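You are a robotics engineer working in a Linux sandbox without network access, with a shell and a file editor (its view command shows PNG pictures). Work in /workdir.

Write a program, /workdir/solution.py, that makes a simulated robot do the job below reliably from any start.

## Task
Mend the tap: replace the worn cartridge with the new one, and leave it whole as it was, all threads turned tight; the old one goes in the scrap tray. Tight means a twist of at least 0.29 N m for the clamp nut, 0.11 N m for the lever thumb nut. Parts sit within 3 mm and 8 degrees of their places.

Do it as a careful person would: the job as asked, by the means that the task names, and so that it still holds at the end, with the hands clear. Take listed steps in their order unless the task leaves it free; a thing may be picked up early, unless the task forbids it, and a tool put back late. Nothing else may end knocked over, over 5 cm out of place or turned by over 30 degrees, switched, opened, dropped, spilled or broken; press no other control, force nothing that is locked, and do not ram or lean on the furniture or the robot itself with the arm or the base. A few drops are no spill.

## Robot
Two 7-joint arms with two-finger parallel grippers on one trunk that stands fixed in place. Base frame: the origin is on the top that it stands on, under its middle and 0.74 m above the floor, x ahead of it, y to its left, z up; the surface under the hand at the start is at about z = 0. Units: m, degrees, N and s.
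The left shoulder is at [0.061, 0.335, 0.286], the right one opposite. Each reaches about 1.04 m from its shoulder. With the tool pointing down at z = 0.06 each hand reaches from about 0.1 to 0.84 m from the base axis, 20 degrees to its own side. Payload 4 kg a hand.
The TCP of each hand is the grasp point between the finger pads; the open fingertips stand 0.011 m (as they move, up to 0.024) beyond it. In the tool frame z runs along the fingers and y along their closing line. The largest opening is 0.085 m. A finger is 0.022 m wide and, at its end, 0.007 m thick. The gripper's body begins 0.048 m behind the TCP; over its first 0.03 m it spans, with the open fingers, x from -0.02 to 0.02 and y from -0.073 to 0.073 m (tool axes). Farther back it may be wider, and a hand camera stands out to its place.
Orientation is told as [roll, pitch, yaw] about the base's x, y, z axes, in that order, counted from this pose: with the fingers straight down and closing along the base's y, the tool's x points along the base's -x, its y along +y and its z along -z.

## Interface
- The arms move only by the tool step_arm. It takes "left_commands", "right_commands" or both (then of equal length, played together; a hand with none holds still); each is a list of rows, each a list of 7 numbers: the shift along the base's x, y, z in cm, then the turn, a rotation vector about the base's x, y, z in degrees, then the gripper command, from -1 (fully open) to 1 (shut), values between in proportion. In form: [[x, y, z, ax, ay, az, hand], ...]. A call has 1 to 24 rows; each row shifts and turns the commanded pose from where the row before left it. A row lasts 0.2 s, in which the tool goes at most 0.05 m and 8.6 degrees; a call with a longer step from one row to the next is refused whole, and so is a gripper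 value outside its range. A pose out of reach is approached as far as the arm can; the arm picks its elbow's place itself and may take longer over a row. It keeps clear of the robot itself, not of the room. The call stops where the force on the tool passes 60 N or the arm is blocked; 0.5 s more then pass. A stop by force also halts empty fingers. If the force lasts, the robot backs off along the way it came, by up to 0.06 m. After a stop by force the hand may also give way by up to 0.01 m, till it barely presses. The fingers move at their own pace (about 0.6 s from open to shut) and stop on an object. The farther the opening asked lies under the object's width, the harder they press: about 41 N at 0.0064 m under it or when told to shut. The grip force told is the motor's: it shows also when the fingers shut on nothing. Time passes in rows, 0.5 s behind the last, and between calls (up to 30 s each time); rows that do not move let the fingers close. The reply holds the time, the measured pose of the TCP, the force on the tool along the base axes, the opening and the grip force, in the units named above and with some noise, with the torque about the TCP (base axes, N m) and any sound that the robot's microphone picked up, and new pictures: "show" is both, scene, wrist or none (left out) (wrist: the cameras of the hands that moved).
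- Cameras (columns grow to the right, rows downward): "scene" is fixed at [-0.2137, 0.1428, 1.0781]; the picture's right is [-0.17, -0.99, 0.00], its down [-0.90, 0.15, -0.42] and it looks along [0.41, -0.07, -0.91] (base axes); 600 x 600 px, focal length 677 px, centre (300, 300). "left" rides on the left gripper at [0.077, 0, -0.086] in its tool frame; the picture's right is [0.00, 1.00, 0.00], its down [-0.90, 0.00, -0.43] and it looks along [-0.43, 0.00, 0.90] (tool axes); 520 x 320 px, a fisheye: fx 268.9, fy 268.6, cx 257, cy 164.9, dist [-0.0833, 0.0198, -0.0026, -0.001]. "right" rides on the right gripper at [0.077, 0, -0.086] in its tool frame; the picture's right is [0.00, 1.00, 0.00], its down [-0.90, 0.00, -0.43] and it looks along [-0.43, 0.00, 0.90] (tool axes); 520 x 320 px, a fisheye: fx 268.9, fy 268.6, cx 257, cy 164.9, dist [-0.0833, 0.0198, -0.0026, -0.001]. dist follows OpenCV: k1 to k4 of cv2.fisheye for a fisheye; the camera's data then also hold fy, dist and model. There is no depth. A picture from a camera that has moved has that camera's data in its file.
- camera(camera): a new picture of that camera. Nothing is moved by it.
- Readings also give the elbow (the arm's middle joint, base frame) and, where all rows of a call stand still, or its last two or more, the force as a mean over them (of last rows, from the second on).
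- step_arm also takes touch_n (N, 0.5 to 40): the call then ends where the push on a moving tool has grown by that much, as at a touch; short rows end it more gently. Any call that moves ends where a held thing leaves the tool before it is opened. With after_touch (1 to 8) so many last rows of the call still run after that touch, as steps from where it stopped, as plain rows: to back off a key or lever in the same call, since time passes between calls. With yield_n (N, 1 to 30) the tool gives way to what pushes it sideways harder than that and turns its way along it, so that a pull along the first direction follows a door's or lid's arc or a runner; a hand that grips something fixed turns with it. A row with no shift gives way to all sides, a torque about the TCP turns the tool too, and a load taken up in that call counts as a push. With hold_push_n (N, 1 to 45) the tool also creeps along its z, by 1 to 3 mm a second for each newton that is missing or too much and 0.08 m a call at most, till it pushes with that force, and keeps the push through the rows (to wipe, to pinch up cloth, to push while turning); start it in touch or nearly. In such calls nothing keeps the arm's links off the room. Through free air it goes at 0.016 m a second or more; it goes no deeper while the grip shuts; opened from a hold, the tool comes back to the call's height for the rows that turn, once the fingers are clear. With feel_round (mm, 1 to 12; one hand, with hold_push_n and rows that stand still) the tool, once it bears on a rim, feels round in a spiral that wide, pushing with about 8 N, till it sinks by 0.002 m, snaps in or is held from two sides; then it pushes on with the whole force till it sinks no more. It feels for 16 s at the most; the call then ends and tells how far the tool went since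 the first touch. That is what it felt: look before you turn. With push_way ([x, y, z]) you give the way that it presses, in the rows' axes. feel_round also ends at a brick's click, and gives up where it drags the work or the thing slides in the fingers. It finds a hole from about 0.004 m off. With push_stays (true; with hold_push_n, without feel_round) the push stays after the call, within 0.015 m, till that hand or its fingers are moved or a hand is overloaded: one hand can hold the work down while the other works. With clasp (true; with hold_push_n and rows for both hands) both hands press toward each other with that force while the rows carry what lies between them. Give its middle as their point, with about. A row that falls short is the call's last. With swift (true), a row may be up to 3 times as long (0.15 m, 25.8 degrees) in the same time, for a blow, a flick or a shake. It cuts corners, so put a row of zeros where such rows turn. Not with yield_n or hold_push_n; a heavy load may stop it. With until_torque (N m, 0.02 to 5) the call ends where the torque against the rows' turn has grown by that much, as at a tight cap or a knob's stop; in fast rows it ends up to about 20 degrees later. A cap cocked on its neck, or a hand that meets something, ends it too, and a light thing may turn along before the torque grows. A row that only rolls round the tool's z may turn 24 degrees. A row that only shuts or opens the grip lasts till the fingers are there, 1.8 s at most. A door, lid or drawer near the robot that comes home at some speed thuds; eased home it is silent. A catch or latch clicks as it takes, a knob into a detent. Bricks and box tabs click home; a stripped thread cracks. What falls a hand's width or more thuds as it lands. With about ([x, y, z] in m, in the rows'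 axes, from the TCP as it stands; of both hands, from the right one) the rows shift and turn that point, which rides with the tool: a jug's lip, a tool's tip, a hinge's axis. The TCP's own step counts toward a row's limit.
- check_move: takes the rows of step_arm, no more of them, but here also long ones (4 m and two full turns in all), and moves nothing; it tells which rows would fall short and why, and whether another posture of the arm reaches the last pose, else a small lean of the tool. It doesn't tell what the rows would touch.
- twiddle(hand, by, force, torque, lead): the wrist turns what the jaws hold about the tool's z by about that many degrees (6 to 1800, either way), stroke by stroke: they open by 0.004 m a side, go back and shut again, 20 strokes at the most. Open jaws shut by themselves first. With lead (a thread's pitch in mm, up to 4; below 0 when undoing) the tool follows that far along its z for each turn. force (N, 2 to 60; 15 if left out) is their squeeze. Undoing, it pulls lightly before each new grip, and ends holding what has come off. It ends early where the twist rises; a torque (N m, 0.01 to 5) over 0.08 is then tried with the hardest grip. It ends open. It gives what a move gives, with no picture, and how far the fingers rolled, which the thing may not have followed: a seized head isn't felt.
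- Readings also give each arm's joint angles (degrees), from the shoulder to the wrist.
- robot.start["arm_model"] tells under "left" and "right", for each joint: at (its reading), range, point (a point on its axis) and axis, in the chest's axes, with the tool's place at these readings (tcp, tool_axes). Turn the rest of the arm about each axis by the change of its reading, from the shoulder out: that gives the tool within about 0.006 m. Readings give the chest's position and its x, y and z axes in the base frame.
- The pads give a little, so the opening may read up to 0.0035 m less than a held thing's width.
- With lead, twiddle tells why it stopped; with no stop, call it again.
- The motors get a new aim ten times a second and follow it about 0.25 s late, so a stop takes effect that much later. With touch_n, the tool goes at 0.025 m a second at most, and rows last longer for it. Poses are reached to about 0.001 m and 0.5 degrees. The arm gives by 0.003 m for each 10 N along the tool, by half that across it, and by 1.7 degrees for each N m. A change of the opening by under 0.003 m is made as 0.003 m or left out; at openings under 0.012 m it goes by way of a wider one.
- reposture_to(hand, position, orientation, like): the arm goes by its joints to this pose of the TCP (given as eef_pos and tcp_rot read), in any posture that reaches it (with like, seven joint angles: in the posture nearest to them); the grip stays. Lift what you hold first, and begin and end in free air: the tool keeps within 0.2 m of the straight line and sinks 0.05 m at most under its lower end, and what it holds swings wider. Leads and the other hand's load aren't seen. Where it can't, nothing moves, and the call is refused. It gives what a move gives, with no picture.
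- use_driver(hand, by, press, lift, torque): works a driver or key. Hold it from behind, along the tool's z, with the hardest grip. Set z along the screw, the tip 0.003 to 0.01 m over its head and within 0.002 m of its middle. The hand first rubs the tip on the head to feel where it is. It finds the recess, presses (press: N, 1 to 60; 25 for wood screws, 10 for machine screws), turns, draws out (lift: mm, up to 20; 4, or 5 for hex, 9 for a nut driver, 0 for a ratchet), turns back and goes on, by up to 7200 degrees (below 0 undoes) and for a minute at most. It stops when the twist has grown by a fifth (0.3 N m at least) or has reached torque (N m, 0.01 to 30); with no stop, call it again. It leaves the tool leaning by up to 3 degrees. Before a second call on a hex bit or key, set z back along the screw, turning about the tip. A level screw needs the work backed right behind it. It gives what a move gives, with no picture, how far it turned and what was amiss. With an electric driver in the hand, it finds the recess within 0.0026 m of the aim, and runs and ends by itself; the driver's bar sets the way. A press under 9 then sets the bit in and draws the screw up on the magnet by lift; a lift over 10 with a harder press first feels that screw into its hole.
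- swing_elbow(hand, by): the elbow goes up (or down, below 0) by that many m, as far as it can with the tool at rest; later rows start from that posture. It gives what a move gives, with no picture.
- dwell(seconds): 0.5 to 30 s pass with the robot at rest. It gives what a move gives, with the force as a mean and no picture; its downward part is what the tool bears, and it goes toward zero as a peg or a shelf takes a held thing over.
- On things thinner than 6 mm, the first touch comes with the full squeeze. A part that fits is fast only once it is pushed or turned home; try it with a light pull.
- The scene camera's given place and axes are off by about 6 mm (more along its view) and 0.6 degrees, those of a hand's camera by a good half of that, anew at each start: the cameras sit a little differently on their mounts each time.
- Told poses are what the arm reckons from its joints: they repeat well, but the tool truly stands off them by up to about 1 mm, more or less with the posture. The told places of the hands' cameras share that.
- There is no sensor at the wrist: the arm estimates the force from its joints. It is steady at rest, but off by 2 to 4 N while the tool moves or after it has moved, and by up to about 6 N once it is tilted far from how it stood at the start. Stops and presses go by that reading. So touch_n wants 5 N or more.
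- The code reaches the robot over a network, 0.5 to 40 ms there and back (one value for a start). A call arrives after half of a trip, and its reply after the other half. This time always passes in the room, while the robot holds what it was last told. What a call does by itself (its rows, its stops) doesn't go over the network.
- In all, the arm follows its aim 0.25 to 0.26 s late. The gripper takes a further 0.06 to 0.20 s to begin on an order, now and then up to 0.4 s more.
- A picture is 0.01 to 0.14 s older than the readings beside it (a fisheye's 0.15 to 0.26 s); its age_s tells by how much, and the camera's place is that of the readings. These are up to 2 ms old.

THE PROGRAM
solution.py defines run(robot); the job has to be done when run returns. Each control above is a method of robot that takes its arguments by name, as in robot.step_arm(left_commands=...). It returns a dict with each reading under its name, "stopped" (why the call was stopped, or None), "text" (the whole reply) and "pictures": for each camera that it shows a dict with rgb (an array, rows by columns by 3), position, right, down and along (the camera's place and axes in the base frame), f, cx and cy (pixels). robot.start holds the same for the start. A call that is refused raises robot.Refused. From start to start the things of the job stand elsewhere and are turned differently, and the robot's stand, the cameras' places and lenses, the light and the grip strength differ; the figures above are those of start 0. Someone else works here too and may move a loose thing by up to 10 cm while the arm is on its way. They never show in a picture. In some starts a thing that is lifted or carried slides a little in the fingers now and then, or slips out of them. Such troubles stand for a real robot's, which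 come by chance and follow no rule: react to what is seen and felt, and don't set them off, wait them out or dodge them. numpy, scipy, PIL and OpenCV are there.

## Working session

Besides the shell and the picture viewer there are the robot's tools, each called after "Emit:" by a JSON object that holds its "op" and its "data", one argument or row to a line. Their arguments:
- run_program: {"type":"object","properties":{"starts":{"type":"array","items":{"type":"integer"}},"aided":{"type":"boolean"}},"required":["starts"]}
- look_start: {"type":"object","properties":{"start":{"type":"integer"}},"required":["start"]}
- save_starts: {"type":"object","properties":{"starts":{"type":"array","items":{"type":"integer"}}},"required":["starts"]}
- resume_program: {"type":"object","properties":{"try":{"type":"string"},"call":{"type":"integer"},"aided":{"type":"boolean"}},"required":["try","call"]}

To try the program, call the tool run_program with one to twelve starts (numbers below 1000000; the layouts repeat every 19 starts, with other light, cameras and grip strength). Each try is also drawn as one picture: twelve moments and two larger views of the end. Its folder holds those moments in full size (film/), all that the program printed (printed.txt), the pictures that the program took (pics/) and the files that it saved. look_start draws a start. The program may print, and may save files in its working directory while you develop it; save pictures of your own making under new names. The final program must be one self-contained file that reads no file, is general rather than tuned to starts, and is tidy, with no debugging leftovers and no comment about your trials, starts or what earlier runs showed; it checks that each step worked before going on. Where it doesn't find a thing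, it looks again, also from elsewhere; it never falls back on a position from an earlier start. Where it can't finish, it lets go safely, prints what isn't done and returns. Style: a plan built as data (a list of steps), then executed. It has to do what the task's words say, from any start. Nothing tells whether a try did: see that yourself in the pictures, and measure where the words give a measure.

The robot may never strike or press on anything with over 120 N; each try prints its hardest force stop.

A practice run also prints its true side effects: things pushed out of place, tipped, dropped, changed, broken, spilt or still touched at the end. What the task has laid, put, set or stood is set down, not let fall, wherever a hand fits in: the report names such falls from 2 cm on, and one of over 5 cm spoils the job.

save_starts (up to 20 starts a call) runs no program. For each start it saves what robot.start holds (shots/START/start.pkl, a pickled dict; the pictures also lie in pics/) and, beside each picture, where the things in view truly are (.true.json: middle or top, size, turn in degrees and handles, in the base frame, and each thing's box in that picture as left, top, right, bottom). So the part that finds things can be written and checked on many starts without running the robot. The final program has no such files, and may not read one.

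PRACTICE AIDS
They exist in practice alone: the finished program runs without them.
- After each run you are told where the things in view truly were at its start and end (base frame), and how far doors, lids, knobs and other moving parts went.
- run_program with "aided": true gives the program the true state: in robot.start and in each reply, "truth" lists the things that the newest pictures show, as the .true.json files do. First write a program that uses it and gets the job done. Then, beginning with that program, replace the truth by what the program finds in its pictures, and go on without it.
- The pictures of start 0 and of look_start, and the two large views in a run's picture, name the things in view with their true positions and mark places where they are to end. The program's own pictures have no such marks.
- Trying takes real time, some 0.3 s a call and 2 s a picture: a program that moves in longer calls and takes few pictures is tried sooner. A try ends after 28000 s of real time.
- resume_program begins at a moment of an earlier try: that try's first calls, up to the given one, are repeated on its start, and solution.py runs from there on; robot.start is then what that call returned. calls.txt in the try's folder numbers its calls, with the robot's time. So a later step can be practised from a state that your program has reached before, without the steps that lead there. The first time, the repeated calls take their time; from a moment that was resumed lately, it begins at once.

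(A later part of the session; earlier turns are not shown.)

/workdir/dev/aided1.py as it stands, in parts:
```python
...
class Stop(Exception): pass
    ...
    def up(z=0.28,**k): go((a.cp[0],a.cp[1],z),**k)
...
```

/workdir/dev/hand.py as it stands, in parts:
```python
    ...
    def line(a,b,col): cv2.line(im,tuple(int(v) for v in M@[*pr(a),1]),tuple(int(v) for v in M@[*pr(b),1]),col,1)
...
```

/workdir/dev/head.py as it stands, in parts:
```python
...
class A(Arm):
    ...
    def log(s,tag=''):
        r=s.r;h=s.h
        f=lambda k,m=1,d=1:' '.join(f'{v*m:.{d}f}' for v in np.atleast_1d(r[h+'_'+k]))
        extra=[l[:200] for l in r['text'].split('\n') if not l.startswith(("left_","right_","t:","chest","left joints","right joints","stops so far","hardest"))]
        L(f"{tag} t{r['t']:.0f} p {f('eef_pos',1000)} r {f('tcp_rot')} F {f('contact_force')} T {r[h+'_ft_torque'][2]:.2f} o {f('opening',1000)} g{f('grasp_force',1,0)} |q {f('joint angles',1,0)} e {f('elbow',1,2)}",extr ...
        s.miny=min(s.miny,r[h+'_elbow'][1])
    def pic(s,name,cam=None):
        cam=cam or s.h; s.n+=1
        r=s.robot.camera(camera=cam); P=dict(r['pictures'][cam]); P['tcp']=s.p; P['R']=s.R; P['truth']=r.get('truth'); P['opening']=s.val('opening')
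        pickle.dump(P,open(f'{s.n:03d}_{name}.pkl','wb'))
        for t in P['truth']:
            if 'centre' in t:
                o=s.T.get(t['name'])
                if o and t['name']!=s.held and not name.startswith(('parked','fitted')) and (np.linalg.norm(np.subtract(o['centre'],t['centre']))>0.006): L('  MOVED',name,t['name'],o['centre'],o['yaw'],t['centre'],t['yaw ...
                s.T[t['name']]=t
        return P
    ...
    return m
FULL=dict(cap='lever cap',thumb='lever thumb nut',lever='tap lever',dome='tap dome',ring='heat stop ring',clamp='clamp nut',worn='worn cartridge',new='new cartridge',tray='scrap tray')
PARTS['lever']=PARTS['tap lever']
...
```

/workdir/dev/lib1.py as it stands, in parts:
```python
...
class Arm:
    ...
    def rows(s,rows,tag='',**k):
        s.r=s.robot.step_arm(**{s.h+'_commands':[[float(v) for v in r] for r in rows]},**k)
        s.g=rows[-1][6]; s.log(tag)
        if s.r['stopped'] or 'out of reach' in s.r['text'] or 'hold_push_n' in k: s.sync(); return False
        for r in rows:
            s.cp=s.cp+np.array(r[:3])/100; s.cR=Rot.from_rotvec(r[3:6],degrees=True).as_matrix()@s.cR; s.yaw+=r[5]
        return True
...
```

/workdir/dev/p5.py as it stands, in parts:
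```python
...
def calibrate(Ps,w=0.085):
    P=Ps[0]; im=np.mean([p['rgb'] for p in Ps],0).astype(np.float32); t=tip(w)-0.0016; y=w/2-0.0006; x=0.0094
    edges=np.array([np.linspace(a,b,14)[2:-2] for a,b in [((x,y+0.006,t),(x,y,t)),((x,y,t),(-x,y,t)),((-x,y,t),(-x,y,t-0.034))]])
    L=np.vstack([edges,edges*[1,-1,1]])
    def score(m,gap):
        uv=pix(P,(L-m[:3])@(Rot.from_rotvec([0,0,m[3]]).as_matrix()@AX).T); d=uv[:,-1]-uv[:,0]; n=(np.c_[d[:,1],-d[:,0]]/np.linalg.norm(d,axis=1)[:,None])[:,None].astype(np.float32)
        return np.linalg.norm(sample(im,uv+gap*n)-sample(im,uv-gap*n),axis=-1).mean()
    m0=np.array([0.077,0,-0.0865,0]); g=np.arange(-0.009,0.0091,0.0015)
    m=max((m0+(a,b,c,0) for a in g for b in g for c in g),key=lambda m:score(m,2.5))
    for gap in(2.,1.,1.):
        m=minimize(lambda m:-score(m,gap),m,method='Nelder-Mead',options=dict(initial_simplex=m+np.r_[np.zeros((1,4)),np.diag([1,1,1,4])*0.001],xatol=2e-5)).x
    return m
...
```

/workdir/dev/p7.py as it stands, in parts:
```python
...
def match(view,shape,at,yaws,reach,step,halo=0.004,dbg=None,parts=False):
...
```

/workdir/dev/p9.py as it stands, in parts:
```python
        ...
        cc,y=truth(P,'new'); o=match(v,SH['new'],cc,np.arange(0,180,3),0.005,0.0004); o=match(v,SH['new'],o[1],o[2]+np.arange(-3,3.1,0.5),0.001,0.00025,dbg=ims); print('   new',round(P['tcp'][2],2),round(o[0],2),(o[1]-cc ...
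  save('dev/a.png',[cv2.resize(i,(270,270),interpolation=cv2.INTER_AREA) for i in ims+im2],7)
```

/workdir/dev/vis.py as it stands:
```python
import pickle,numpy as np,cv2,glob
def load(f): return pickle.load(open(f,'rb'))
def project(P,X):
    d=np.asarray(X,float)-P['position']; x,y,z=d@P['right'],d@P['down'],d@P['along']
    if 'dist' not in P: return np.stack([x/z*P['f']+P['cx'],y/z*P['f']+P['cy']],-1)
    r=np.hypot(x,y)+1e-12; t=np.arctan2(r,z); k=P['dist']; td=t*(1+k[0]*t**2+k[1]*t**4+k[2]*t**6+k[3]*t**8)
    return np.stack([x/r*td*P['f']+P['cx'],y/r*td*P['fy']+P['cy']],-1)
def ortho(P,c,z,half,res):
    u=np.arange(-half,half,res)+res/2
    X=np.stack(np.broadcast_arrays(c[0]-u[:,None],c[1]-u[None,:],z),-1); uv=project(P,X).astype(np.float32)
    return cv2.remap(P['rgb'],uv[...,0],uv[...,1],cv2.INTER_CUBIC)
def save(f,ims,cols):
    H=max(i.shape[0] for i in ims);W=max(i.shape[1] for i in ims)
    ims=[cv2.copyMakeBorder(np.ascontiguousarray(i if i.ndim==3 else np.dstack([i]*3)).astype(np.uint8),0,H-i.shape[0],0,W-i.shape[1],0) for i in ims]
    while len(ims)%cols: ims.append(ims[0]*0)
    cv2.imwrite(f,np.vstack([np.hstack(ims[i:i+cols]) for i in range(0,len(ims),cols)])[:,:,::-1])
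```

```bash
cd /workdir; cat runs/025_start*/log.txt | grep -o "\[['\"].*" | sed -e 's/row [0-9]*/row N/; s/[-0-9.]\{3,\}/#/g' | sort | uniq -c | sort -rn | cut -c1-330; grep -h "FITTED {'name': 'tap lever'\|FITTED {'name': 'lever cap" runs/025_*/log.txt | cut -c1-160 | head -30
```

```text
    164 ["stopped in row N (right hand): the force on the tool changed by as much as was asked; the commanded pose now lies on the row's line, as far along as the tool got"]
     35 ['stopped in row N (right hand): the torque grew by the amount asked; the commanded pose is now the measured one']
     24 ['heard: pop']
     22 ['heard: snap']
     17 ['fingers rolled: #', 'strokes: 2', 'stopped: the twist at the wrist rose to the torque asked for']
     13 ['stopped in row N (right hand): the held thing left the tool; the commanded pose is now the measured one']
      3 ['the right tool went since the first touch: [#, #, #]', 'stopped in row N (right hand): it sank and bears again, or is held from two sides; the commanded pose is now the measured one']
      2 ['fingers rolled: #', 'strokes: 4']
      2 ['fingers rolled: #', 'strokes: 4', 'stopped: the twist at the wrist rose to the torque asked for']
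      1 ['right hand out of reach, approached as far as the arm can: row N (row 2: joint 4, 6 at its end (1 is at the shoulder); short by # m and # degrees)']
      1 ['right hand out of reach, approached as far as the arm can: row N (row 10: joint 4 at its end (1 is at the shoulder); short by # m and # degrees)']
      1 ['fingers rolled: #', 'strokes: 3']
  FITTED {'name': 'tap lever', 'centre': [0.244, 0.18, 0.163], 'size': [0.04, 0.1, 0.018], 'yaw': -90.0, 'tilt': 0, 'foot_top_z': [0.154, 0.172]}
  FITTED {'name': 'lever cap', 'centre': [0.275, 0.18, 0.181], 'size': [0.037, 0.037, 0.017], 'yaw': -90.0, 'tilt': 0, 'foot_top_z': [0.173, 0.19]}
  FITTED {'name': 'tap lever', 'centre': [0.295, 0.131, 0.162], 'size': [0.04, 0.1, 0.018], 'yaw': -90.0, 'tilt': 4, 'foot_top_z': [0.149, 0.174]}
  FITTED {'name': 'lever cap', 'centre': [0.325, 0.13, 0.181], 'size': [0.037, 0.037, 0.017], 'yaw': -90.0, 'tilt': 0, 'foot_top_z': [0.173, 0.19]}
  FITTED {'name': 'tap lever', 'centre': [0.245, 0.18, 0.162], 'size': [0.04, 0.1, 0.018], 'yaw': -90.0, 'tilt': 3, 'foot_top_z': [0.15, 0.174]}
  FITTED {'name': 'lever cap', 'centre': [0.275, 0.18, 0.181], 'size': [0.037, 0.037, 0.017], 'yaw': -101.0, 'tilt': 0, 'foot_top_z': [0.173, 0.19]}
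  FITTED {'name': 'tap lever', 'centre': [0.245, 0.23, 0.162], 'size': [0.04, 0.1, 0.018], 'yaw': -90.0, 'tilt': 4, 'foot_top_z': [0.149, 0.174]}
  FITTED {'name': 'lever cap', 'centre': [0.275, 0.23, 0.181], 'size': [0.037, 0.037, 0.017], 'yaw': -90.0, 'tilt': 0, 'foot_top_z': [0.173, 0.19]}
  FITTED {'name': 'tap lever', 'centre': [0.295, 0.179, 0.162], 'size': [0.04, 0.1, 0.018], 'yaw': -90.0, 'tilt': 4, 'foot_top_z': [0.149, 0.174]}
  FITTED {'name': 'lever cap', 'centre': [0.325, 0.18, 0.181], 'size': [0.037, 0.037, 0.017], 'yaw': -84.0, 'tilt': 0, 'foot_top_z': [0.173, 0.19]}
  FITTED {'name': 'tap lever', 'centre': [0.245, 0.28, 0.162], 'size': [0.04, 0.1, 0.018], 'yaw': -90.0, 'tilt': 4, 'foot_top_z': [0.149, 0.174]}
  FITTED {'name': 'lever cap', 'centre': [0.275, 0.28, 0.181], 'size': [0.037, 0.037, 0.017], 'yaw': -90.0, 'tilt': 0, 'foot_top_z': [0.173, 0.19]}
  FITTED {'name': 'tap lever', 'centre': [0.295, 0.13, 0.162], 'size': [0.04, 0.1, 0.018], 'yaw': -90.0, 'tilt': 3, 'foot_top_z': [0.15, 0.174]}
  FITTED {'name': 'lever cap', 'centre': [0.325, 0.13, 0.181], 'size': [0.037, 0.037, 0.017], 'yaw': -90.0, 'tilt': 0, 'foot_top_z': [0.173, 0.19]}
  FITTED {'name': 'tap lever', 'centre': [0.195, 0.13, 0.162], 'size': [0.04, 0.1, 0.018], 'yaw': -90.0, 'tilt': 4, 'foot_top_z': [0.149, 0.174]}
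  FITTED {'name': 'lever cap', 'centre': [0.225, 0.13, 0.181], 'size': [0.037, 0.037, 0.017], 'yaw': -91.0, 'tilt': 0, 'foot_top_z': [0.173, 0.19]}
  FITTED {'name': 'tap lever', 'centre': [0.295, 0.23, 0.163], 'size': [0.04, 0.1, 0.018], 'yaw': -90.0, 'tilt': 1, 'foot_top_z': [0.153, 0.172]}
  FITTED {'name': 'lever cap', 'centre': [0.325, 0.23, 0.181], 'size': [0.037, 0.037, 0.017], 'yaw': -90.0, 'tilt': 0, 'foot_top_z': [0.173, 0.19]}
  FITTED {'name': 'tap lever', 'centre': [0.195, 0.23, 0.163], 'size': [0.04, 0.1, 0.018], 'yaw': -89.0, 'tilt': 0, 'foot_top_z': [0.154, 0.172]}
  FITTED {'name': 'lever cap', 'centre': [0.225, 0.23, 0.181], 'size': [0.037, 0.037, 0.017], 'yaw': -90.0, 'tilt': 0, 'foot_top_z': [0.173, 0.19]}
  FITTED {'name': 'tap lever', 'centre': [0.294, 0.08, 0.162], 'size': [0.04, 0.1, 0.018], 'yaw': -90.0, 'tilt': 2, 'foot_top_z': [0.152, 0.173]}
  FITTED {'name': 'lever cap', 'centre': [0.325, 0.08, 0.181], 'size': [0.037, 0.037, 0.017], 'yaw': -78.0, 'tilt': 0, 'foot_top_z': [0.173, 0.19]}
```

```bash
cd /workdir; for s in 12 13 6; do echo == $s; grep SPOT runs/025_start$s/log.txt | tr '\n' ' '; echo; awk '{for(i=1;i<=NF;i++) if($i=="e" && $(i+2)<-0.47) print}' runs/025_start$s/log.txt | cut -c1-150 | head -8; done; cat runs/025_start12/printed.txt; python - <<'E'
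import sys; sys.path.insert(0,'dev')
from vis import *
ims=[]
for s in (0,2,7,15):
    P=load(f'runs/027_start{s}/001_surveyB.pkl'); im=ortho(P,(0.3,-0.1),0,0.7,0.003).copy()
    for y in np.arange(-0.7,0.6,0.1):
        u=int((-0.1+0.7-y)/0.003); cv2.line(im,(u,0),(u,8),(255,255,0)); cv2.putText(im,f'{y:.1f}',(u-12,20),0,0.35,(255,255,0))
    for x in np.arange(-0.3,1,0.1):
        u=int((0.3+0.7-x)/0.003); cv2.line(im,(0,u),(8,u),(255,255,0)); cv2.putText(im,f'{x:.1f}',(10,u+4),0,0.35,(255,255,0))
    ims.append(im)
save('dev/a.png',ims,4)
E
```

```text
== 12
  SPOT cap [0.17 0.05] -0.008694115160068863   SPOT thumb [ 0.42 -0.22] 0.0004967238614343727   SPOT lever [ 0.17 -0.03] -0.009999999999999926   SPOT dome [ 0.51 -0.22] 8.326672684688674e-17   SPOT ring [ 0.35 -0.28] 0.002195444572928959   SPOT clamp [ 0.44 -0.31] 0.002195444572928959 
carry t188 p 350.0 -279.1 231.1 r 0.1 -0.1 -89.9 F -0.6 0.0 -0.6 T -0.02 o 34.0 g46 |q -55 35 -97 117 37 72 34 e 0.19 -0.53 0.63 
down t190 p 350.3 -279.8 37.0 r 0.1 -0.1 -89.9 F -0.3 -1.4 -0.6 T -0.04 o 34.0 g46 |q -32 49 -62 133 71 45 8 e 0.32 -0.50 0.57 
touch t193 p 350.8 -279.9 25.6 r 0.1 -0.1 -89.9 F 0.8 -1.3 0.2 T -0.06 o 34.0 g45 |q -30 50 -59 134 74 44 5 e 0.33 -0.50 0.56 ["stopped in row 8 (righ
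grip t194 p 350.8 -279.9 25.6 r 0.1 -0.1 -89.9 F 0.9 -1.3 -0.2 T -0.06 o 48.8 g0 |q -30 50 -59 134 74 44 5 e 0.33 -0.50 0.56 
go t195 p 350.6 -279.9 100.2 r 0.0 0.3 -89.8 F -0.4 0.2 -0.6 T -0.05 o 48.8 g0 |q -40 42 -73 130 55 52 21 e 0.27 -0.52 0.60 
go t196 p 349.9 -279.7 280.0 r -0.1 -0.1 -89.8 F -0.3 -0.1 -2.2 T 0.03 o 48.8 g0 |q -59 32 -101 110 32 79 39 e 0.16 -0.52 0.65 
carry t273 p 440.5 -308.4 229.6 r 0.0 -0.4 -89.6 F 0.3 -0.9 -1.9 T -0.04 o 49.6 g45 |q -47 48 -93 103 49 84 36 e 0.26 -0.56 0.57 
down t275 p 440.2 -308.7 36.7 r 0.0 -0.3 -89.6 F -0.1 -0.2 -1.3 T -0.07 o 49.6 g46 |q -39 64 -73 117 72 64 21 e 0.34 -0.57 0.48 
== 13
  SPOT cap [0.14 0.11] -0.005000000000000407   SPOT thumb [ 0.31 -0.1 ] 0.002811326770325681   SPOT lever [ 0.44 -0.14] 0.0006225774829856229   SPOT dome [ 0.33 -0.22] 0.0015475947422652903   SPOT ring [ 0.42 -0.23] 0.0005538513813742457   SPOT clamp [ 0.52 -0.19] 0.004339811320566128 
carry t165 p 329.4 -221.0 236.9 r 0.2 -0.1 -90.0 F -0.9 0.6 0.8 T 0.15 o 55.0 g43 |q -41 42 -104 116 42 80 13 e 0.26 -0.52 0.60 
down t167 p 329.2 -220.0 43.9 r 0.0 -0.1 -90.3 F 0.4 0.1 1.2 T 0.19 o 55.0 g42 |q -24 57 -73 133 74 57 -10 e 0.38 -0.48 0.52 
touch t169 p 330.1 -219.8 31.9 r 0.1 -0.1 -90.2 F -0.9 -0.6 2.0 T 0.18 o 55.0 g42 |q -23 58 -71 134 77 56 -11 e 0.38 -0.48 0.51 ["stopped in row 9 (ri
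grip t170 p 330.1 -219.8 31.8 r 0.1 -0.1 -90.2 F -0.7 -0.8 1.3 T 0.18 o 71.0 g0 |q -23 58 -71 134 77 56 -11 e 0.38 -0.48 0.51 
go t171 p 329.5 -219.9 99.8 r 0.0 0.3 -90.2 F 0.1 -0.4 0.7 T 0.20 o 71.0 g0 |q -30 51 -83 130 62 61 -0 e 0.34 -0.50 0.56 
go t173 p 329.9 -220.4 280.0 r 0.0 0.0 -90.1 F -0.3 0.6 0.4 T 0.09 o 71.0 g0 |q -43 40 -108 110 38 85 17 e 0.24 -0.52 0.61 
carry t185 p 420.4 -230.7 230.4 r -0.4 0.3 -90.1 F -0.9 1.2 0.3 T 0.08 o 33.9 g43 |q -36 45 -90 104 45 80 26 e 0.29 -0.51 0.59 
down t186 p 420.5 -229.8 36.7 r -0.3 0.1 -90.0 F 0.4 -0.1 1.0 T 0.20 o 33.9 g42 |q -26 60 -69 118 70 59 10 e 0.38 -0.50 0.50 
== 6
  SPOT cap [0.23 0.08] 8.331019803595185e-05   SPOT thumb [1.80000000e-01 3.33066907e-16] 5.551115123125783e-17   SPOT lever [ 0.47 -0.14] 0.0006737889531358704   SPOT dome [0.3  0.11] -0.016626217522892464   SPOT ring [ 0.37 -0.23] 0.0010381221630071796   SPOT clamp [ 0.48 -0.05] -0.005767324168155605 
carry t193 p 370.6 -229.0 229.6 r 0.0 -0.1 -90.0 F -0.7 1.2 0.2 T 0.02 o 33.9 g48 |q -41 38 -92 112 40 74 25 e 0.25 -0.51 0.62 
down t195 p 370.0 -229.3 37.3 r -0.1 0.2 -90.1 F -0.6 -0.7 1.7 T 0.08 o 33.9 g49 |q -24 53 -64 127 70 50 3 e 0.36 -0.48 0.54 
go t199 p 370.5 -230.6 99.8 r 0.2 -0.2 -90.1 F -0.2 -0.4 -0.2 T 0.11 o 48.6 g0 |q -30 46 -74 124 57 56 12 e 0.32 -0.49 0.58 
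go t201 p 369.7 -230.4 280.0 r 0.2 -0.1 -90.0 F -0.2 0.2 0.5 T 0.00 o 48.6 g0 |q -44 35 -97 106 36 81 29 e 0.22 -0.50 0.63 
done 664 elbow margin -0.06
```

View /workdir/dev/a.png

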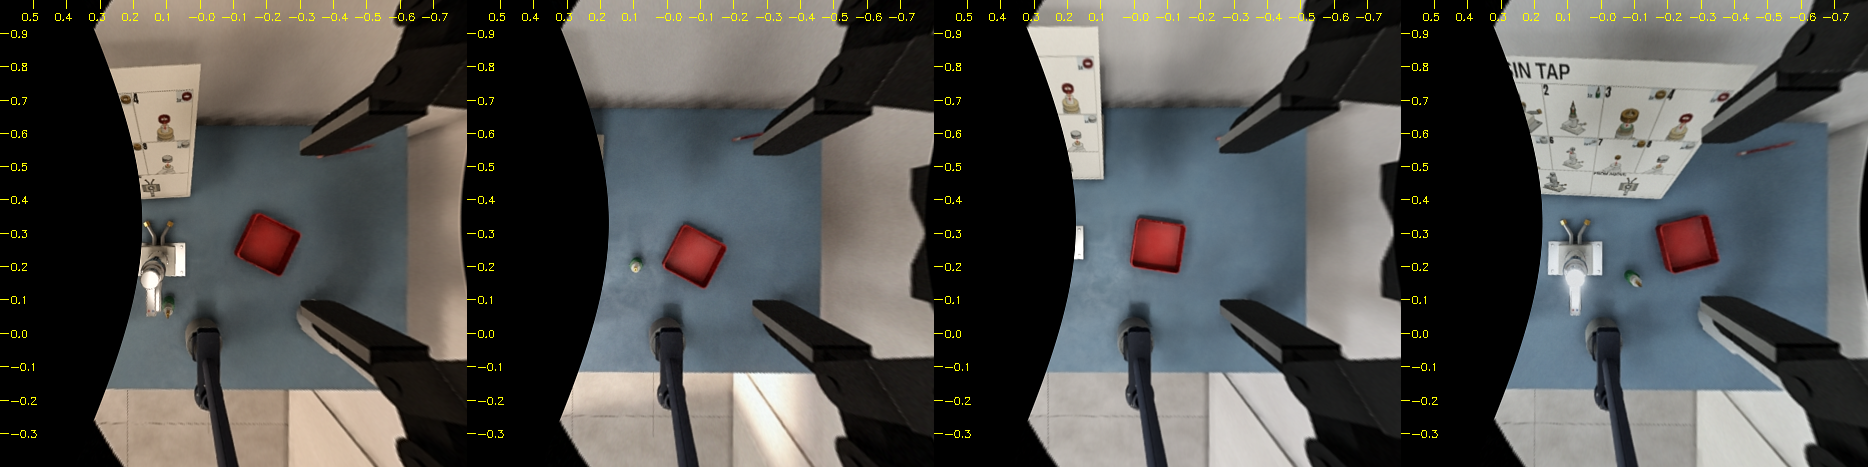

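```bash
cd /workdir; python - <<'E'
import glob,re
import numpy as np
def tip(w): return 0.011+np.sqrt(0.0571**2-(0.037-(0.085-w)/2)**2)-0.0435
H=dict(new=(.024,.042),clamp=(.05,.003),ring=(.034,.0015),dome=(.055,.012),lever=(.04,.003),thumb=(.02,.0015),cap=(.037,.002))
for n in H:
    print('==',n)
    for f in sorted(glob.glob('runs/025_*/log.txt')):
        t=open(f).read()
        if '## fit '+n not in t: continue
        seg=t.split('## fit '+n)[1].split('## fit')[0]; out=[]; tot=0
        for l in seg.split('\n'):
            m=re.match(r'(insert|feel|push|touchtop|press|sweep|twiddle|start) t\d+ p \S+ \S+ (\S+) .*F \S+ \S+ (\S+) T.* o (\S+)',l)
            if m:
                off=tip(float(m[4])/1000)*1000 if m[1] in('touchtop','press') else (tip(H[n][0])+H[n][1])*1000
                out.append(f"{m[1][:3]} {float(m[2])-off:.1f}"+('*' if 'stopped' in l else '')+('S' if 'snap' in l else '')+(' roll'+re.search(r'rolled: (\S+?)\'',l)[1] if m[1]=='twiddle' else ''))
            m=re.match(r'turn t\d+ p \S+ \S+ \S+ r \S+ \S+ (\S+)',l)
            if m: a=(-75-float(m[1]))%360; tot+=a; out.append(f'{a:.0f}')
        print(f[14:-8],' '.join(out),round(tot) or '')
E
```

```text
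== new
1 ins 107.6 ins 95.0* 
11 ins 107.4 ins 95.6* 
12 ins 108.0 ins 96.0* 
13 ins 107.0 ins 95.1 
14 ins 106.2 ins 94.8* 
2 ins 106.3 ins 94.3* 
3 ins 107.1 ins 95.4* 
4 ins 107.5 ins 95.3* 
5 ins 110.2 ins 97.0 
6 ins 106.3 ins 94.7* 
7  
8 ins 106.8 ins 95.1* 
== clamp
1 ins 134.7 ins 123.3* sta 122.8 190 190 190 190 191 39 twi 118.8* roll10.0 991
11 ins 134.6 ins 122.7* sta 122.3 190 190 181 190 190 52 twi 118.8* roll10.0 994
12 ins 135.5 ins 123.3 sta 123.0 190 190 190 191 191 42 twi 119.5* roll1.0 994
13 ins 135.5 ins 123.1 sta 122.6 190 190 191 190 190 43 twi 119.6* roll1.0 995
14 ins 136.1 ins 123.8 sta 123.2 190 190 190 190 190 40 twi 119.1* roll2.0 992
2 ins 138.1 ins 124.8* sta 124.4 191 191 190 190 190 40 twi 118.8* roll1.0 993
3 ins 136.3 ins 122.9* sta 122.7 191 190 71 190 190 157 twi 119.1* roll1.0 989
4 ins 135.6 ins 123.1* sta 122.7 190 190 190 190 191 41 twi 118.6* roll1.0 993
5 ins 135.6 ins 122.7 sta 122.2 190 190 190 190 43 twi 117.6* roll183.0 804
6 ins 134.3 ins 121.4 sta 120.9 190 190 190 190 190 39 twi 118.6* roll11.0 991
8 ins 135.1 ins 123.6* sta 123.3 190 190 190 190 190 38 twi 119.9* roll1.0 990
== ring
1 ins 147.4 ins 134.7* 
11 ins 146.9 ins 135.5* 
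12 ins 151.5* ins 135.4* 
13 ins 147.0 ins 134.7 
14 ins 146.8 ins 135.1* 
2 ins 146.5 ins 134.9* 
3 ins 151.3* ins 134.7* 
4 ins 146.7 ins 135.4* 
5 ins 145.2 ins 133.4* 
6 ins 145.8 ins 134.1* 
8 ins 148.2 ins 135.6* 
== dome
1 ins 127.2 ins 113.6 pus 113.5 tou 150.5* pre 148.8S 
11 ins 125.8 ins 114.1* pus 113.8 tou 150.8* pre 149.1S 
12 ins 127.4 ins 114.3* pus 114.2 tou 150.9* pre 149.0S 
13 ins 125.7 ins 113.5* pus 113.4 tou 150.8* pre 149.2S 
14 ins 126.5 ins 114.0 pus 113.9 tou 151.5* pre 150.1S 
2 ins 126.7 ins 113.5 pus 113.4 tou 151.4* pre 149.4S 
3 ins 125.7 ins 114.2* pus 114.0 tou 150.8* pre 149.0S 
4 ins 125.8 ins 113.5* pus 113.1 tou 150.8* pre 149.2S 
5 ins 128.5 ins 113.2 pus 113.0 tou 150.8* pre 149.0S 
6 ins 125.8 ins 113.8* pus 113.6 tou 149.9* pre 148.5S 
8 ins 130.1 ins 117.4* pus 117.1 tou 151.9* pre 150.0S 
== lever
1 ins 165.0 ins 152.8* 
11 ins 165.7 ins 153.8* 
12 ins 167.2 ins 154.1 
13 ins 168.2 ins 153.5 
14 ins 165.1 ins 153.5* 
2 ins 165.3 ins 154.0* 
3 ins 165.4 ins 154.4* 
4 ins 166.3 ins 154.7* 
5 ins 165.7 ins 153.8 
6 ins 164.8 ins 153.6* 
8 ins 166.4 ins 154.7* 
== thumb
1 ins 186.9 ins 175.2* sta 174.8 190 190 190 38 191 190 190 188 twi 172.0* roll0.0 1369
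11 ins 187.8 ins 181.3* fee 175.0* sta 174.8 190 190 190 190 123 twi 171.9 roll360.0 884
12 ins 188.0 ins 181.0* fee 174.1* sta 173.9 23 190 190 191 191 190 190 190 12 twi 171.5* roll2.0 1368
13 ins 187.7 ins 174.9* sta 174.6 190 190 190 190 190 190 190 21 twi 171.8* roll12.0 1353
14 ins 188.4 ins 175.8 sta 175.3 190 190 30 190 190 190 190 190 twi 171.3* roll1.0 1362
2 ins 187.8 ins 174.6 sta 174.5 190 190 60 190 28 twi 170.6 roll360.0 659
3 ins 188.6 ins 181.2* fee 175.0* sta 174.8 33 68 44 190 190 190 190 190 191 73 twi 172.4* roll0.0 1360
4 ins 187.6 ins 175.0* sta 174.7 190 190 190 190 190 190 191 24 twi 172.1* roll2.0 1355
5 ins 187.4 ins 174.7* sta 174.4 190 190 146 190 46 twi 172.6 roll360.0 762
6 ins 186.1 ins 174.1* sta 174.0 190 191 190 177 190 190 191 35 twi 172.0* roll2.0 1355
8 ins 186.1 ins 174.5* sta 174.6 190 12 44 191 190 190 191 83 twi 171.9* roll247.0 1092
== cap
1 ins 188.3 ins 174.5* pus 174.3 tou 189.9* pre 188.2S 
11 ins 188.6 ins 174.8 pus 174.6 tou 190.4* pre 188.6S 
12 ins 186.3 ins 173.1* pus 172.9 tou 190.3* pre 188.3S 
13 ins 186.7 ins 173.6* pus 173.4 tou 190.5* pre 188.7S 
14 ins 187.4 ins 174.0* pus 173.9 tou 191.3* pre 189.4S 
2 ins 188.2 ins 174.9* pus 174.7 tou 190.9* pre 188.7S 
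3 ins 187.6 ins 173.7 pus 173.6 tou 190.1* pre 188.5S 
4 ins 188.0 ins 174.1 pus 173.9 tou 190.3* pre 188.5S 
5 ins 187.6 ins 174.0* pus 173.8 tou 190.3* pre 188.6S 
6 ins 188.7 ins 173.7 pus 173.6 tou 189.5* pre 187.8S 
8 ins 185.1 ins 172.9* pus 172.7 tou 191.3* pre 189.7S 
```

```bash
mkdir -p /workdir/dev/v && cd /workdir && cat > dev/main.py <<'EOF'
"""Mends a basin tap: strips it, scraps the worn cartridge, fits the new one and builds it up again.

The right hand does the work and finds everything with its own camera. The job is the list PLAN
at the end of this file. Lengths are in metres (shapes in millimetres) and angles in degrees.
"""
from collections import namedtuple
from dataclasses import dataclass

import cv2
import numpy as np
from scipy.optimize import minimize
from scipy.spatial.transform import Rotation


class Setback(Exception):
    """Something did not work out; the step may be tried again."""


# ---------------------------------------------------------------- the things of the job

Pose = namedtuple("Pose", "foot yaw score", defaults=(0.0, 1.0))
Thread = namedtuple("Thread", "pitch turns snug tight")


def turn(yaw):
    return Rotation.from_euler("z", yaw, degrees=True).as_matrix()


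def nearest(angle, aim, period=360):
    """The angle, shifted by whole periods to lie nearest to the aim."""
    return aim + (angle - aim + period / 2) % period - period / 2


def cylinder(colour, width, low, high, top_width=None, at=(0, 0)):
    angles = np.linspace(0, 2 * np.pi, 40, endpoint=False)
    circle = np.c_[np.cos(angles), np.sin(angles), 0 * angles] / 2
    rims = [circle * width + (*at, low), circle * (top_width or width) + (*at, high)]
    return colour, np.vstack(rims) / 1000


def box(colour, xs, ys, zs):
    return colour, np.array([(x, y, z) for x in xs for y in ys for z in zs]) / 1000


def corners(solid, pose):
    return solid[1] @ turn(pose.yaw).T + pose.foot


def radius(shape):
    return max(np.hypot(*points.T[:2]).max() for _, points in shape)


def cartridge(colour):
    return [cylinder(colour, 35, 0, 33), box(colour, (-21, 21), (-2, 2), (26, 31)),
            cylinder("grey", 24, 33, 59), box("brass", (-4.5, 4.5), (-4.5, 4.5), (59, 77)),
            cylinder("brass", 6, 77, 89)]


@dataclass(eq=False)
class Thing:
    """A shape is a list of convex solids, drawn in order. The colour None stands for any."""
    name: str
    shape: list
    period: float = 0           # the turn after which it looks the same; 0 if it is round


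@dataclass(eq=False)
class Part(Thing):
    width: float = 0            # between the pads
    height: float = 0
    tips: float = 0             # height of the fingertips above its foot when it is held
    seat: float = 0             # height of its foot on the tap
    seat_yaw: float = 0         # its heading on the tap
    stand_off: float = 0        # how far above its seat it rests before it is fastened
    probe: float = None         # opening at which the fingertips land on its top
    thread: Thread = None
    snaps: bool = False


CAP = Part("cap", [cylinder(None, 37, 0, 14), cylinder("grey", 36, 14, 17, 33)],
           width=0.037, height=0.017, tips=0.002, seat=0.173, stand_off=0.001,
           probe=0.012, snaps=True)
THUMB_NUT = Part("thumb nut", [cylinder("brass", 19.5, 0, 11), cylinder(None, 5.5, 11, 11)],
                 width=0.020, height=0.011, tips=0.003, seat=0.172, stand_off=0.003,
                 probe=0.012, thread=Thread(pitch=0.0008, turns=4, snug=0.18, tight=0.17))
LEVER = Part("lever", [cylinder(None, 40, 0, 18), box(None, (-79, 0), (-10, 10), (10, 18)),
                       cylinder("grey", 39.5, 18, 18), box("grey", (-77, 0), (-9, 9), (18, 18)),
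                       box(None, (-4.7, 4.7), (-4.7, 4.7), (18, 18))],
             period=360, width=0.040, height=0.018, tips=0.003, seat=0.154)
DOME = Part("dome", [cylinder(None, 55, 0, 30), cylinder("grey", 52.5, 32.5, 39, 34),
                     cylinder(None, 25, 39, 39)],
            width=0.055, height=0.039, tips=0.012, seat=0.112, stand_off=0.002,
            probe=0.031, snaps=True)
RING = Part("stop ring", [cylinder("red", 33.5, 0, 10), cylinder(None, 26, 10, 10)],
            width=0.034, height=0.010, tips=0.0015, seat=0.135)
CLAMP_NUT = Part("clamp nut", [cylinder("brass", 49.5, 0, 16), cylinder(None, 26, 16, 16)],
                 width=0.050, height=0.016, tips=0.003, seat=0.119, stand_off=0.0045,
                 probe=0.036, thread=Thread(pitch=0.0015, turns=3, snug=0.3, tight=0.55))
WORN, NEW = (Part(name, cartridge(colour), period=180, width=0.024, height=0.089, tips=0.042,
                  seat=0.095, seat_yaw=90, probe=0.0)
             for name, colour in (("worn cartridge", "brass"), ("new cartridge", "green")))
STACK = [CLAMP_NUT, RING, DOME, LEVER, THUMB_NUT, CAP]      # from the cartridge upward

BODY = Thing("tap body", [box("grey", (-50, 50), (-80, 80), (0, 5)),
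                          box(None, (45, 112), (-42, 42), (12, 25)),
                          box("grey", (-42, 42), (-48, 48), (5, 27)),
                          cylinder(None, 56, 27, 126), box(None, (-111, 0), (-15, 15), (65, 90))])
TAP = Thing("tap", BODY.shape + [(None, points + (0, 0, part.seat))
                                 for part in STACK for _, points in part.shape], period=360)
TRAY = Thing("scrap tray", [box("red", (-69, 69), (-69, 69), (0, 4))]
             + [box("red", *sides, (0, 35)) for wall in ((-69, -63), (63, 69))
                for sides in ((wall, (-69, 69)), ((-69, 69), wall))], period=90)
TRAY_FLOOR = 0.004
TRAY_PLAY = 0.036               # how far from the tray's middle a cartridge may stand

# ---------------------------------------------------------------- the robot's build

SHOULDER = np.array([0.06, -0.33, 0.286])
WRIST_BEHIND = 0.3095
WRIST_RANGE = (0.243, 0.734)    # its distance from the shoulder
FULL_OPENING = 0.085
CAMERA_PLACE = np.array([0.077, 0, -0.0865])
CAMERA_AXES = np.array([[0, 1, 0], [-0.9028, 0, -0.4302], [-0.4302, 0, 0.9028]])
TRUNK = [cylinder(None, 110, 0, 500), cylinder(None, 110, 0, 500, at=(-80, 0)),
         cylinder(None, 160, 0, 500, at=(60, 330)), cylinder(None, 160, 0, 500, at=(60, -330))]


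def tool_axes(yaw, lean=0, roll=0):
    """A positive lean tips the fingers toward the camera's side."""
    return Rotation.from_euler("xyz", [roll, lean, yaw], degrees=True).as_matrix() * (-1, 1, -1)


def tip_length(opening):
    """How far the fingertips stand beyond the TCP."""
    return np.sqrt(0.0571 ** 2 - (opening / 2 - 0.0055) ** 2) - 0.0325


def hand_discs(opening):
    """The hand's underside as discs: x, y, z in the tool frame, and radius."""
    finger = [(0.006, opening / 2 + 0.0035, tip_length(opening), 0.006),
              (0.008, opening / 2 + 0.018, -0.012, 0.011),
              (0.006, 0.048 + 0.13 * opening, -0.03, 0.014)]
    body = [(0, 0, -0.075, 0.045), (0.082, 0, -0.075, 0.022), (0.055, 0, -0.09, 0.012),
            (0.055, 0.025, -0.135, 0.025), (0.055, -0.025, -0.135, 0.025), (0, 0, -0.2, 0.05)]
    return np.array(body + [(i * x, j * y, z, r) for x, y, z, r in finger
                            for i in (-1, 1) for j in (-1, 1)])


def easy_yaw(points):
    """The yaw at which the right wrist is not twisted."""
    away = np.asarray(points)[..., :2] - SHOULDER[:2]
    return np.degrees(np.arctan2(away[..., 1], away[..., 0])) - 180


def reach_margin(points, yaw, lean):
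    """How far inside the right arm's reach these poses lie; a degree of twist counts as a mm."""
    span = np.linalg.norm(points - WRIST_BEHIND * tool_axes(yaw, lean)[:, 2] - SHOULDER, axis=-1)
    twist = (150 - np.abs(yaw - easy_yaw(points))) / 1000
    return np.min([span - WRIST_RANGE[0], WRIST_RANGE[1] - span, twist], axis=0)


def grip_point(part, feet, yaw=0, lean=0):
    """Where the TCP is when it holds a part that stands with its foot there."""
    tips = feet + np.array([0, 0, part.tips + 0.011 * abs(np.sin(np.radians(lean)))])
    return tips - tip_length(part.width) * tool_axes(yaw, lean)[:, 2]


def at_height(points, height):
    return np.asarray(points)[..., :3] * (1, 1, 0) + (0, 0, height)


# ---------------------------------------------------------------- seeing

GOOD_MATCH = 0.45


def ramp(values, low, high):
    return np.clip((values - low) / (high - low), 0, 1)


def sample(image, pixels):
    return cv2.remap(image, pixels, None, cv2.INTER_LINEAR)


def fill(image, points, value):
    cv2.fillConvexPoly(image, cv2.convexHull(np.int32(np.round(points * 16))), value, shift=4)


def distance_to(mask):
    return cv2.distanceTransform(np.uint8(~mask), cv2.DIST_L2, 5)


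def edge_field(image, blur):
    """Squared slopes at their doubled angle, so that the sign of an edge does not count."""
    image = cv2.GaussianBlur(np.float32(image), (0, 0), blur)
    gx, gy = (np.atleast_3d(cv2.Sobel(image, cv2.CV_32F, *way)) / 8 for way in ((1, 0), (0, 1)))
    return np.dstack([(gx * gx - gy * gy).sum(2), (2 * gx * gy).sum(2)])


def fisheye(picture, points):
    """The pixels of points given in the camera's own frame."""
    x, y, z = np.moveaxis(points, -1, 0)
    off = np.hypot(x, y) + 1e-12
    angle = np.arctan2(off, z)
    scale = angle * np.polyval([*picture["dist"][::-1], 1], angle ** 2) / off
    return np.float32(np.stack([x * scale * picture["f"] + picture["cx"],
                                y * scale * picture["fy"] + picture["cy"]], -1))


def tool_pixels(picture, mount, points):
    return fisheye(picture, (points - mount[:3]) @ (turn(mount[3]) @ CAMERA_AXES).T)


def find_mount(pictures):
    """The camera's true place and roll on the hand, from the outline of the open fingertips."""
    image = np.float32(np.mean([picture["rgb"] for picture in pictures], axis=0))
    x, y, z = 0.0094, FULL_OPENING / 2 - 0.0006, tip_length(FULL_OPENING) - 0.0016
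    outline = [(x, y + 0.006, z), (x, y, z), (-x, y, z), (-x, y, z - 0.034)]
    edges = np.array([np.linspace(a, b, 14)[2:-2] for a, b in zip(outline, outline[1:])])
    edges = np.vstack([edges, edges * (1, -1, 1)])

    def blandness(mount, gap):
        pixels = tool_pixels(pictures[0], mount, edges)
        along = pixels[:, -1:] - pixels[:, :1]
        across = np.float32(gap * along[..., ::-1] * (1, -1)
                            / np.linalg.norm(along, axis=-1, keepdims=True))
        step = sample(image, pixels + across) - sample(image, pixels - across)
        return -np.linalg.norm(step, axis=-1).mean()

    shifts = np.arange(-6, 7) * 0.0015
    mount = min((np.r_[CAMERA_PLACE + (a, b, c), 0] for a in shifts for b in shifts for c in shifts),
                key=lambda guess: blandness(guess, 2.5))
    simplex = np.vstack([np.zeros(4), np.diag([0.001, 0.001, 0.001, 0.25])])
    for gap in (2, 1, 1):
        mount = minimize(blandness, mount, args=(gap,), method="Nelder-Mead",
                         options={"initial_simplex": mount + simplex}).x
    return mount


Shot = namedtuple("Shot", "picture point axes opening")


class View:
    """A picture of the hand's camera, as maps of the colours that stand out from the table's."""

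    def __init__(self, shot, mount):
        self.picture = picture = shot.picture
        self.origin = shot.point + shot.axes @ mount[:3]
        self.axes = turn(mount[3]) @ [picture["right"], picture["down"], picture["along"]]
        self.clear = self.unhidden(mount, shot.opening)
        rgb = np.float32(picture["rgb"])
        self.shades = np.log(rgb + 25)
        logs = np.log(cv2.GaussianBlur(rgb, (0, 0), 0.7) + 10)
        u, v = logs[..., 0] - logs[..., 1], logs[..., 2] - logs[..., 1]
        middle = np.s_[20:200, 60:-60]
        cold = (v - u)[middle]
        table = (cold >= np.median(cold)) & (np.abs(u + v)[middle] < 0.3)
        if table.any():
            u, v = u - np.median(u[middle][table]), v - np.median(v[middle][table])
        red, green = ramp(u + v, 0.25, 0.8), ramp(-u, 0.1, 0.4)
        brass = ramp(-v, 0.25, 0.55) * ramp(u, 0, 0.2) * (1 - red)
        plain = (1 - red) * (1 - brass) * (1 - green)
        grey = ramp(u - v, 0.08, 0.28) * plain
        self.colours = {"red": red, "green": green, "brass": brass, "grey": grey}
        self.bare = cv2.erode(cv2.medianBlur(plain - grey, 3) * self.clear, np.ones((5, 5)))

    def unhidden(self, mount, opening):
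        """1 where the picture shows the room, 0 on the fingers and outside the lens's circle."""
        picture, gap, tip = self.picture, opening / 2, tip_length(opening)
        clear = np.zeros(picture["rgb"].shape[:2], np.float32)
        cv2.circle(clear, (round(picture["cx"]), round(picture["cy"])), 250, 1, -1)
        pad = box(None, (-11, 11), (-1, 8), (-38, 0))[1] + (0, gap, tip)
        link = np.vstack([box(None, (-16, 16), (6, 22), (-28, -26))[1] + (0, gap, tip),
                          box(None, (-20, 20), (8, 76), (-60, -48))[1]])
        for solid in (pad, link):
            for side in (-1, 1):
                fill(clear, tool_pixels(picture, mount, solid * (1, side, 1)), 0)
        return clear

    def pixels(self, points):
        return fisheye(self.picture, (points - self.origin) @ self.axes.T)

    def shows(self, point):
        return sample(self.clear, self.pixels(np.reshape(point, (1, 1, 3))))[0, 0] > 0

    def grain(self, point):
        """The size of a pixel at that point."""
        return np.linalg.norm(point - self.origin) / self.picture["f"]

    def outlines(self, shape, pose, level):
        """The solids as the camera sees them against a level plane, counted from the foot."""
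        rays = [corners(solid, pose) - self.origin for solid in shape]
        return [(self.origin + ray * (level - self.origin[2]) / ray[:, 2:] - pose.foot)[:, :2]
                for ray in rays]

    def match(self, shape, pose, turns, reach, step, allowed=None):
        """The pose nearby at which the shape's colours and edges agree best with the picture."""
        names = [None] + sorted({colour for colour, _ in shape if colour})
        coloured = [solid for solid in shape if solid[0]]
        middle = pose.foot + (0, 0, np.vstack([points for _, points in coloured])[:, 2].mean())
        poses = [Pose(pose.foot, pose.yaw + angle) for angle in turns]
        halo = np.clip(radius(shape) / 15, 0.004, 0.01)
        extent = max(np.abs(np.vstack(self.outlines(coloured, p, middle[2]))).max() for p in poses)
        half, slack = int((extent + halo) / step) + 2, int(reach / step)
        ticks = np.arange(-half - slack, half + slack + 1) * step
        offsets = np.dstack(np.meshgrid(ticks, ticks, [0]))
        pixels = self.pixels(middle + offsets)
        clear = sample(self.clear, pixels)
        coarseness = self.grain(middle) / step
        edges = edge_field(sample(self.shades, pixels), coarseness / 2)
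        steepness = np.sqrt(np.linalg.norm(edges, axis=2, keepdims=True)) + 1e-9
        seen = [sample(self.colours[name], pixels) for name in names[1:]]
        seen = np.dstack(seen + [edges / (steepness * (steepness + 0.04 / coarseness))])
        seen = np.float32(seen * clear[..., None])
        feet = pose.foot + offsets[half:-half, half:-half]
        weight = allowed(feet) if allowed else 1
        best = pose._replace(score=0)
        for trial in poses:
            labels = np.zeros((2 * half + 1, 2 * half + 1), np.uint8)
            for (colour, _), outline in zip(shape, self.outlines(shape, trial, middle[2])):
                fill(labels, outline / step + half, names.index(colour) + 1)
            wanted = self.template(labels, len(names), halo / step)
            scores = weight * sum(cv2.matchTemplate(seen[..., i], wanted[..., i], cv2.TM_CCORR)
                                  for i in range(seen.shape[2])) / 2
            if scores.max() > best.score:
                where = np.unravel_index(scores.argmax(), scores.shape)
                best = Pose(feet[where], trial.yaw, scores.max())
        return best

    @staticmethod
    def template(labels, count, halo):
        """Weights that reward each colour inside its outline, not around it, and its edges."""
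        masks = [labels == label for label in range(2, count + 1)]
        rims = [(distance_to(mask) < halo) & ~mask & (labels != 1) for mask in masks]
        areas = [mask - rim * mask.sum() / max(1, rim.sum()) for mask, rim in zip(masks, rims)]
        edges = edge_field(np.dstack(masks), 1)
        return np.float32(np.dstack([np.dstack(areas) / max(1, np.sum(masks)),
                                     edges / (np.linalg.norm(edges, axis=2).sum() + 1e-9)]))

    def refine(self, thing, pose, reach=0.008):
        """The pose of a thing that is known to within that reach and a few degrees."""
        grain = self.grain(pose.foot)
        slender = thing.period and radius(thing.shape) > 0.05
        turns = np.arange(-4, 5) * 2 if slender else np.zeros(1)
        pose = self.match(thing.shape, pose, turns, reach, grain)
        return self.match(thing.shape, pose, turns / 4, 2 * grain, grain / 3)

    def scan(self, thing, centre, reach, allowed):
        """The best pose of a thing on the table anywhere within reach of a centre."""
        tile = 0.1
        ticks = np.arange(-round(reach / tile), round(reach / tile) + 1) * tile
        slender = radius(thing.shape) > 0.05
        turns = np.arange(0, thing.period, 10) if slender else [0]
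        rough = []
        for foot in (at_height(centre, 0) + (x, y, 0) for x in ticks for y in ticks):
            if self.shows(foot):
                step = max(self.grain(foot), radius(thing.shape) / 30)
                rough.append(self.match(thing.shape, Pose(foot), turns, 0.55 * tile, step, allowed))
        rough.sort(key=lambda pose: -pose.score)
        fine = [self.refine(thing, pose) for pose in rough[:4] if pose.score > GOOD_MATCH / 4]
        return best_of(fine)


def best_of(poses):
    return max(poses, key=lambda pose: pose.score, default=Pose(np.zeros(3), score=0))


class Relief:
    """A map of the heights on the table."""
    STEP = 0.005
    CORNER = np.array([-0.2, -0.7])
    SIZE = (200, 280)
    TALL = 0.5

    def __init__(self, heights):
        self.heights = heights
        self.gaps = {}

    @classmethod
    def cells(cls):
        return np.dstack([np.moveaxis(np.indices(cls.SIZE), 0, -1) * cls.STEP + cls.CORNER,
                          np.zeros(cls.SIZE)])

    @classmethod
    def surveyed(cls, views, poses):
        """Tall wherever no view shows the bare table and none of the known things is near."""
        bare = np.max([sample(view.bare, view.pixels(cls.cells())) for view in views], axis=0) > 0.5
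        known = cls(np.zeros(cls.SIZE, np.float32)).with_things(poses)
        ground = cls(np.float32(cls.TALL * (~bare & (known.gap_map(0) > 0.04))))
        return ground.with_things({Thing("trunk", TRUNK): Pose(np.zeros(3))})

    def with_things(self, poses):
        heights = self.heights.copy()
        for thing, pose in poses.items():
            for points in (corners(solid, pose) for solid in thing.shape):
                layer = np.zeros_like(heights)
                fill(layer, (points[:, :2] - self.CORNER)[:, ::-1] / self.STEP, points[:, 2].max())
                heights = np.maximum(heights, layer)
        return Relief(heights)

    def look_up(self, layer, points):
        index = np.clip(np.int32(np.round((points[..., :2] - self.CORNER) / self.STEP)),
                        0, np.array(self.SIZE) - 1)
        return layer[index[..., 0], index[..., 1]]

    def gap_map(self, height):
        height = round(height / self.STEP) * self.STEP
        if height not in self.gaps:
            self.gaps[height] = distance_to(self.heights > height + 1e-4) * self.STEP
        return self.gaps[height]

    def gap(self, points, height):
        """How far the points are from the nearest thing that is higher than that."""
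        return self.look_up(self.gap_map(height), points)

    def clearance(self, points, yaw, lean, opening):
        """The gap around a hand that comes straight down to these points, all of one height."""
        gaps = []
        for *place, size in hand_discs(opening):
            discs = points + tool_axes(yaw, lean) @ place
            low = discs[..., 2].min() - size * abs(np.sin(np.radians(lean))) - 0.005
            gaps.append(self.gap(discs, max(low, 0.005)) - size)
        return np.min(gaps, axis=0)


# ---------------------------------------------------------------- moving

class Slip(Setback):
    """The held part has left the fingers."""


class Arm:
    """One arm. It keeps the pose that it was told: a point, and yaw, lean and roll."""
    MOST_ROWS = 24

    def __init__(self, robot, side):
        self.robot, self.side, self.reply = robot, side, robot.start
        self.opening = FULL_OPENING
        self.holding = False
        self.snapped = False
        self.resync()

    def read(self, name):
        return np.array(self.reply[f"{self.side}_{name}"], float)

    @property
    def height(self):
        return self.read("eef_pos")[2]

    def resync(self):
        self.point = self.read("eef_pos")
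        self.roll, self.lean, yaw = self.read("tcp_rot")
        self.yaw = nearest(yaw, easy_yaw(self.point) + self.read("joint angles")[6])

    def call(self, control, **arguments):
        """Runs a control of the robot and tells why it stopped early, if it did."""
        self.reply = getattr(self.robot, control)(**arguments)
        text = self.reply["text"]
        self.snapped |= "snap" in text
        return self.reply["stopped"] or ("out of reach" if "out of reach" in text else "")

    def play(self, steps, **options):
        """Runs rows of a shift and a turn each, and makes sure that what is held is still there."""
        hand = 1 - 2 * self.opening / FULL_OPENING
        rows = [[float(value) for value in (*step, hand)] for step in steps]
        stop = self.call("step_arm", **{f"{self.side}_commands": rows}, **options)
        if "left the tool" in stop:
            self.call("dwell", seconds=1.5)
        if self.holding and self.read("opening") < 0.004:
            self.holding = False
            self.resync()
            raise Slip("the part slipped out of the fingers")
        return stop

    def rest(self, rows, **options):
        stop = self.play(np.zeros((rows, 6)), **options)
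        self.resync()
        return stop

    def move(self, point=None, yaw=None, lean=None, pace=0.04, spin=8, **guard):
        """Goes straight to a pose. Tells whether it got there; only a guard may stop it."""
        point = self.point if point is None else np.array(point, float)
        angles = np.array([self.yaw if yaw is None else yaw, self.lean if lean is None else lean, 0])
        for _ in range(3):
            start = np.array([self.yaw, self.lean, self.roll])
            count = int(max(np.linalg.norm(point - self.point) / pace,
                            np.linalg.norm(angles - start) / spin)) + 1
            axes = [tool_axes(*between) for between in np.linspace(start, angles, count + 1)]
            steps = [np.r_[100 * (point - self.point) / count,
                           Rotation.from_matrix(b @ a.T).as_rotvec(degrees=True)]
                     for a, b in zip(axes, axes[1:])]
            stop = ""
            while steps and not stop:
                stop, steps = self.play(steps[:self.MOST_ROWS], **guard), steps[self.MOST_ROWS:]
            if not stop:
                self.point, (self.yaw, self.lean, self.roll) = point, angles
                return True
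            self.resync()
            if "the amount asked" in stop:
                return False
            if "left the tool" not in stop and "out of reach" not in stop:
                break
        raise Setback(f"the arm was stopped ({stop})")

    def move_to_height(self, height, **options):
        return self.move(at_height(self.point, height), **options)

    def lower(self, height, pace=0.002):
        """Goes gently down to a height, or until something bears the tool. Tells the height."""
        while self.point[2] > height + 1e-4:
            start = self.point[2]
            drop = min(start - height, self.MOST_ROWS * pace)
            count = min(int(drop / pace) + 1, self.MOST_ROWS)
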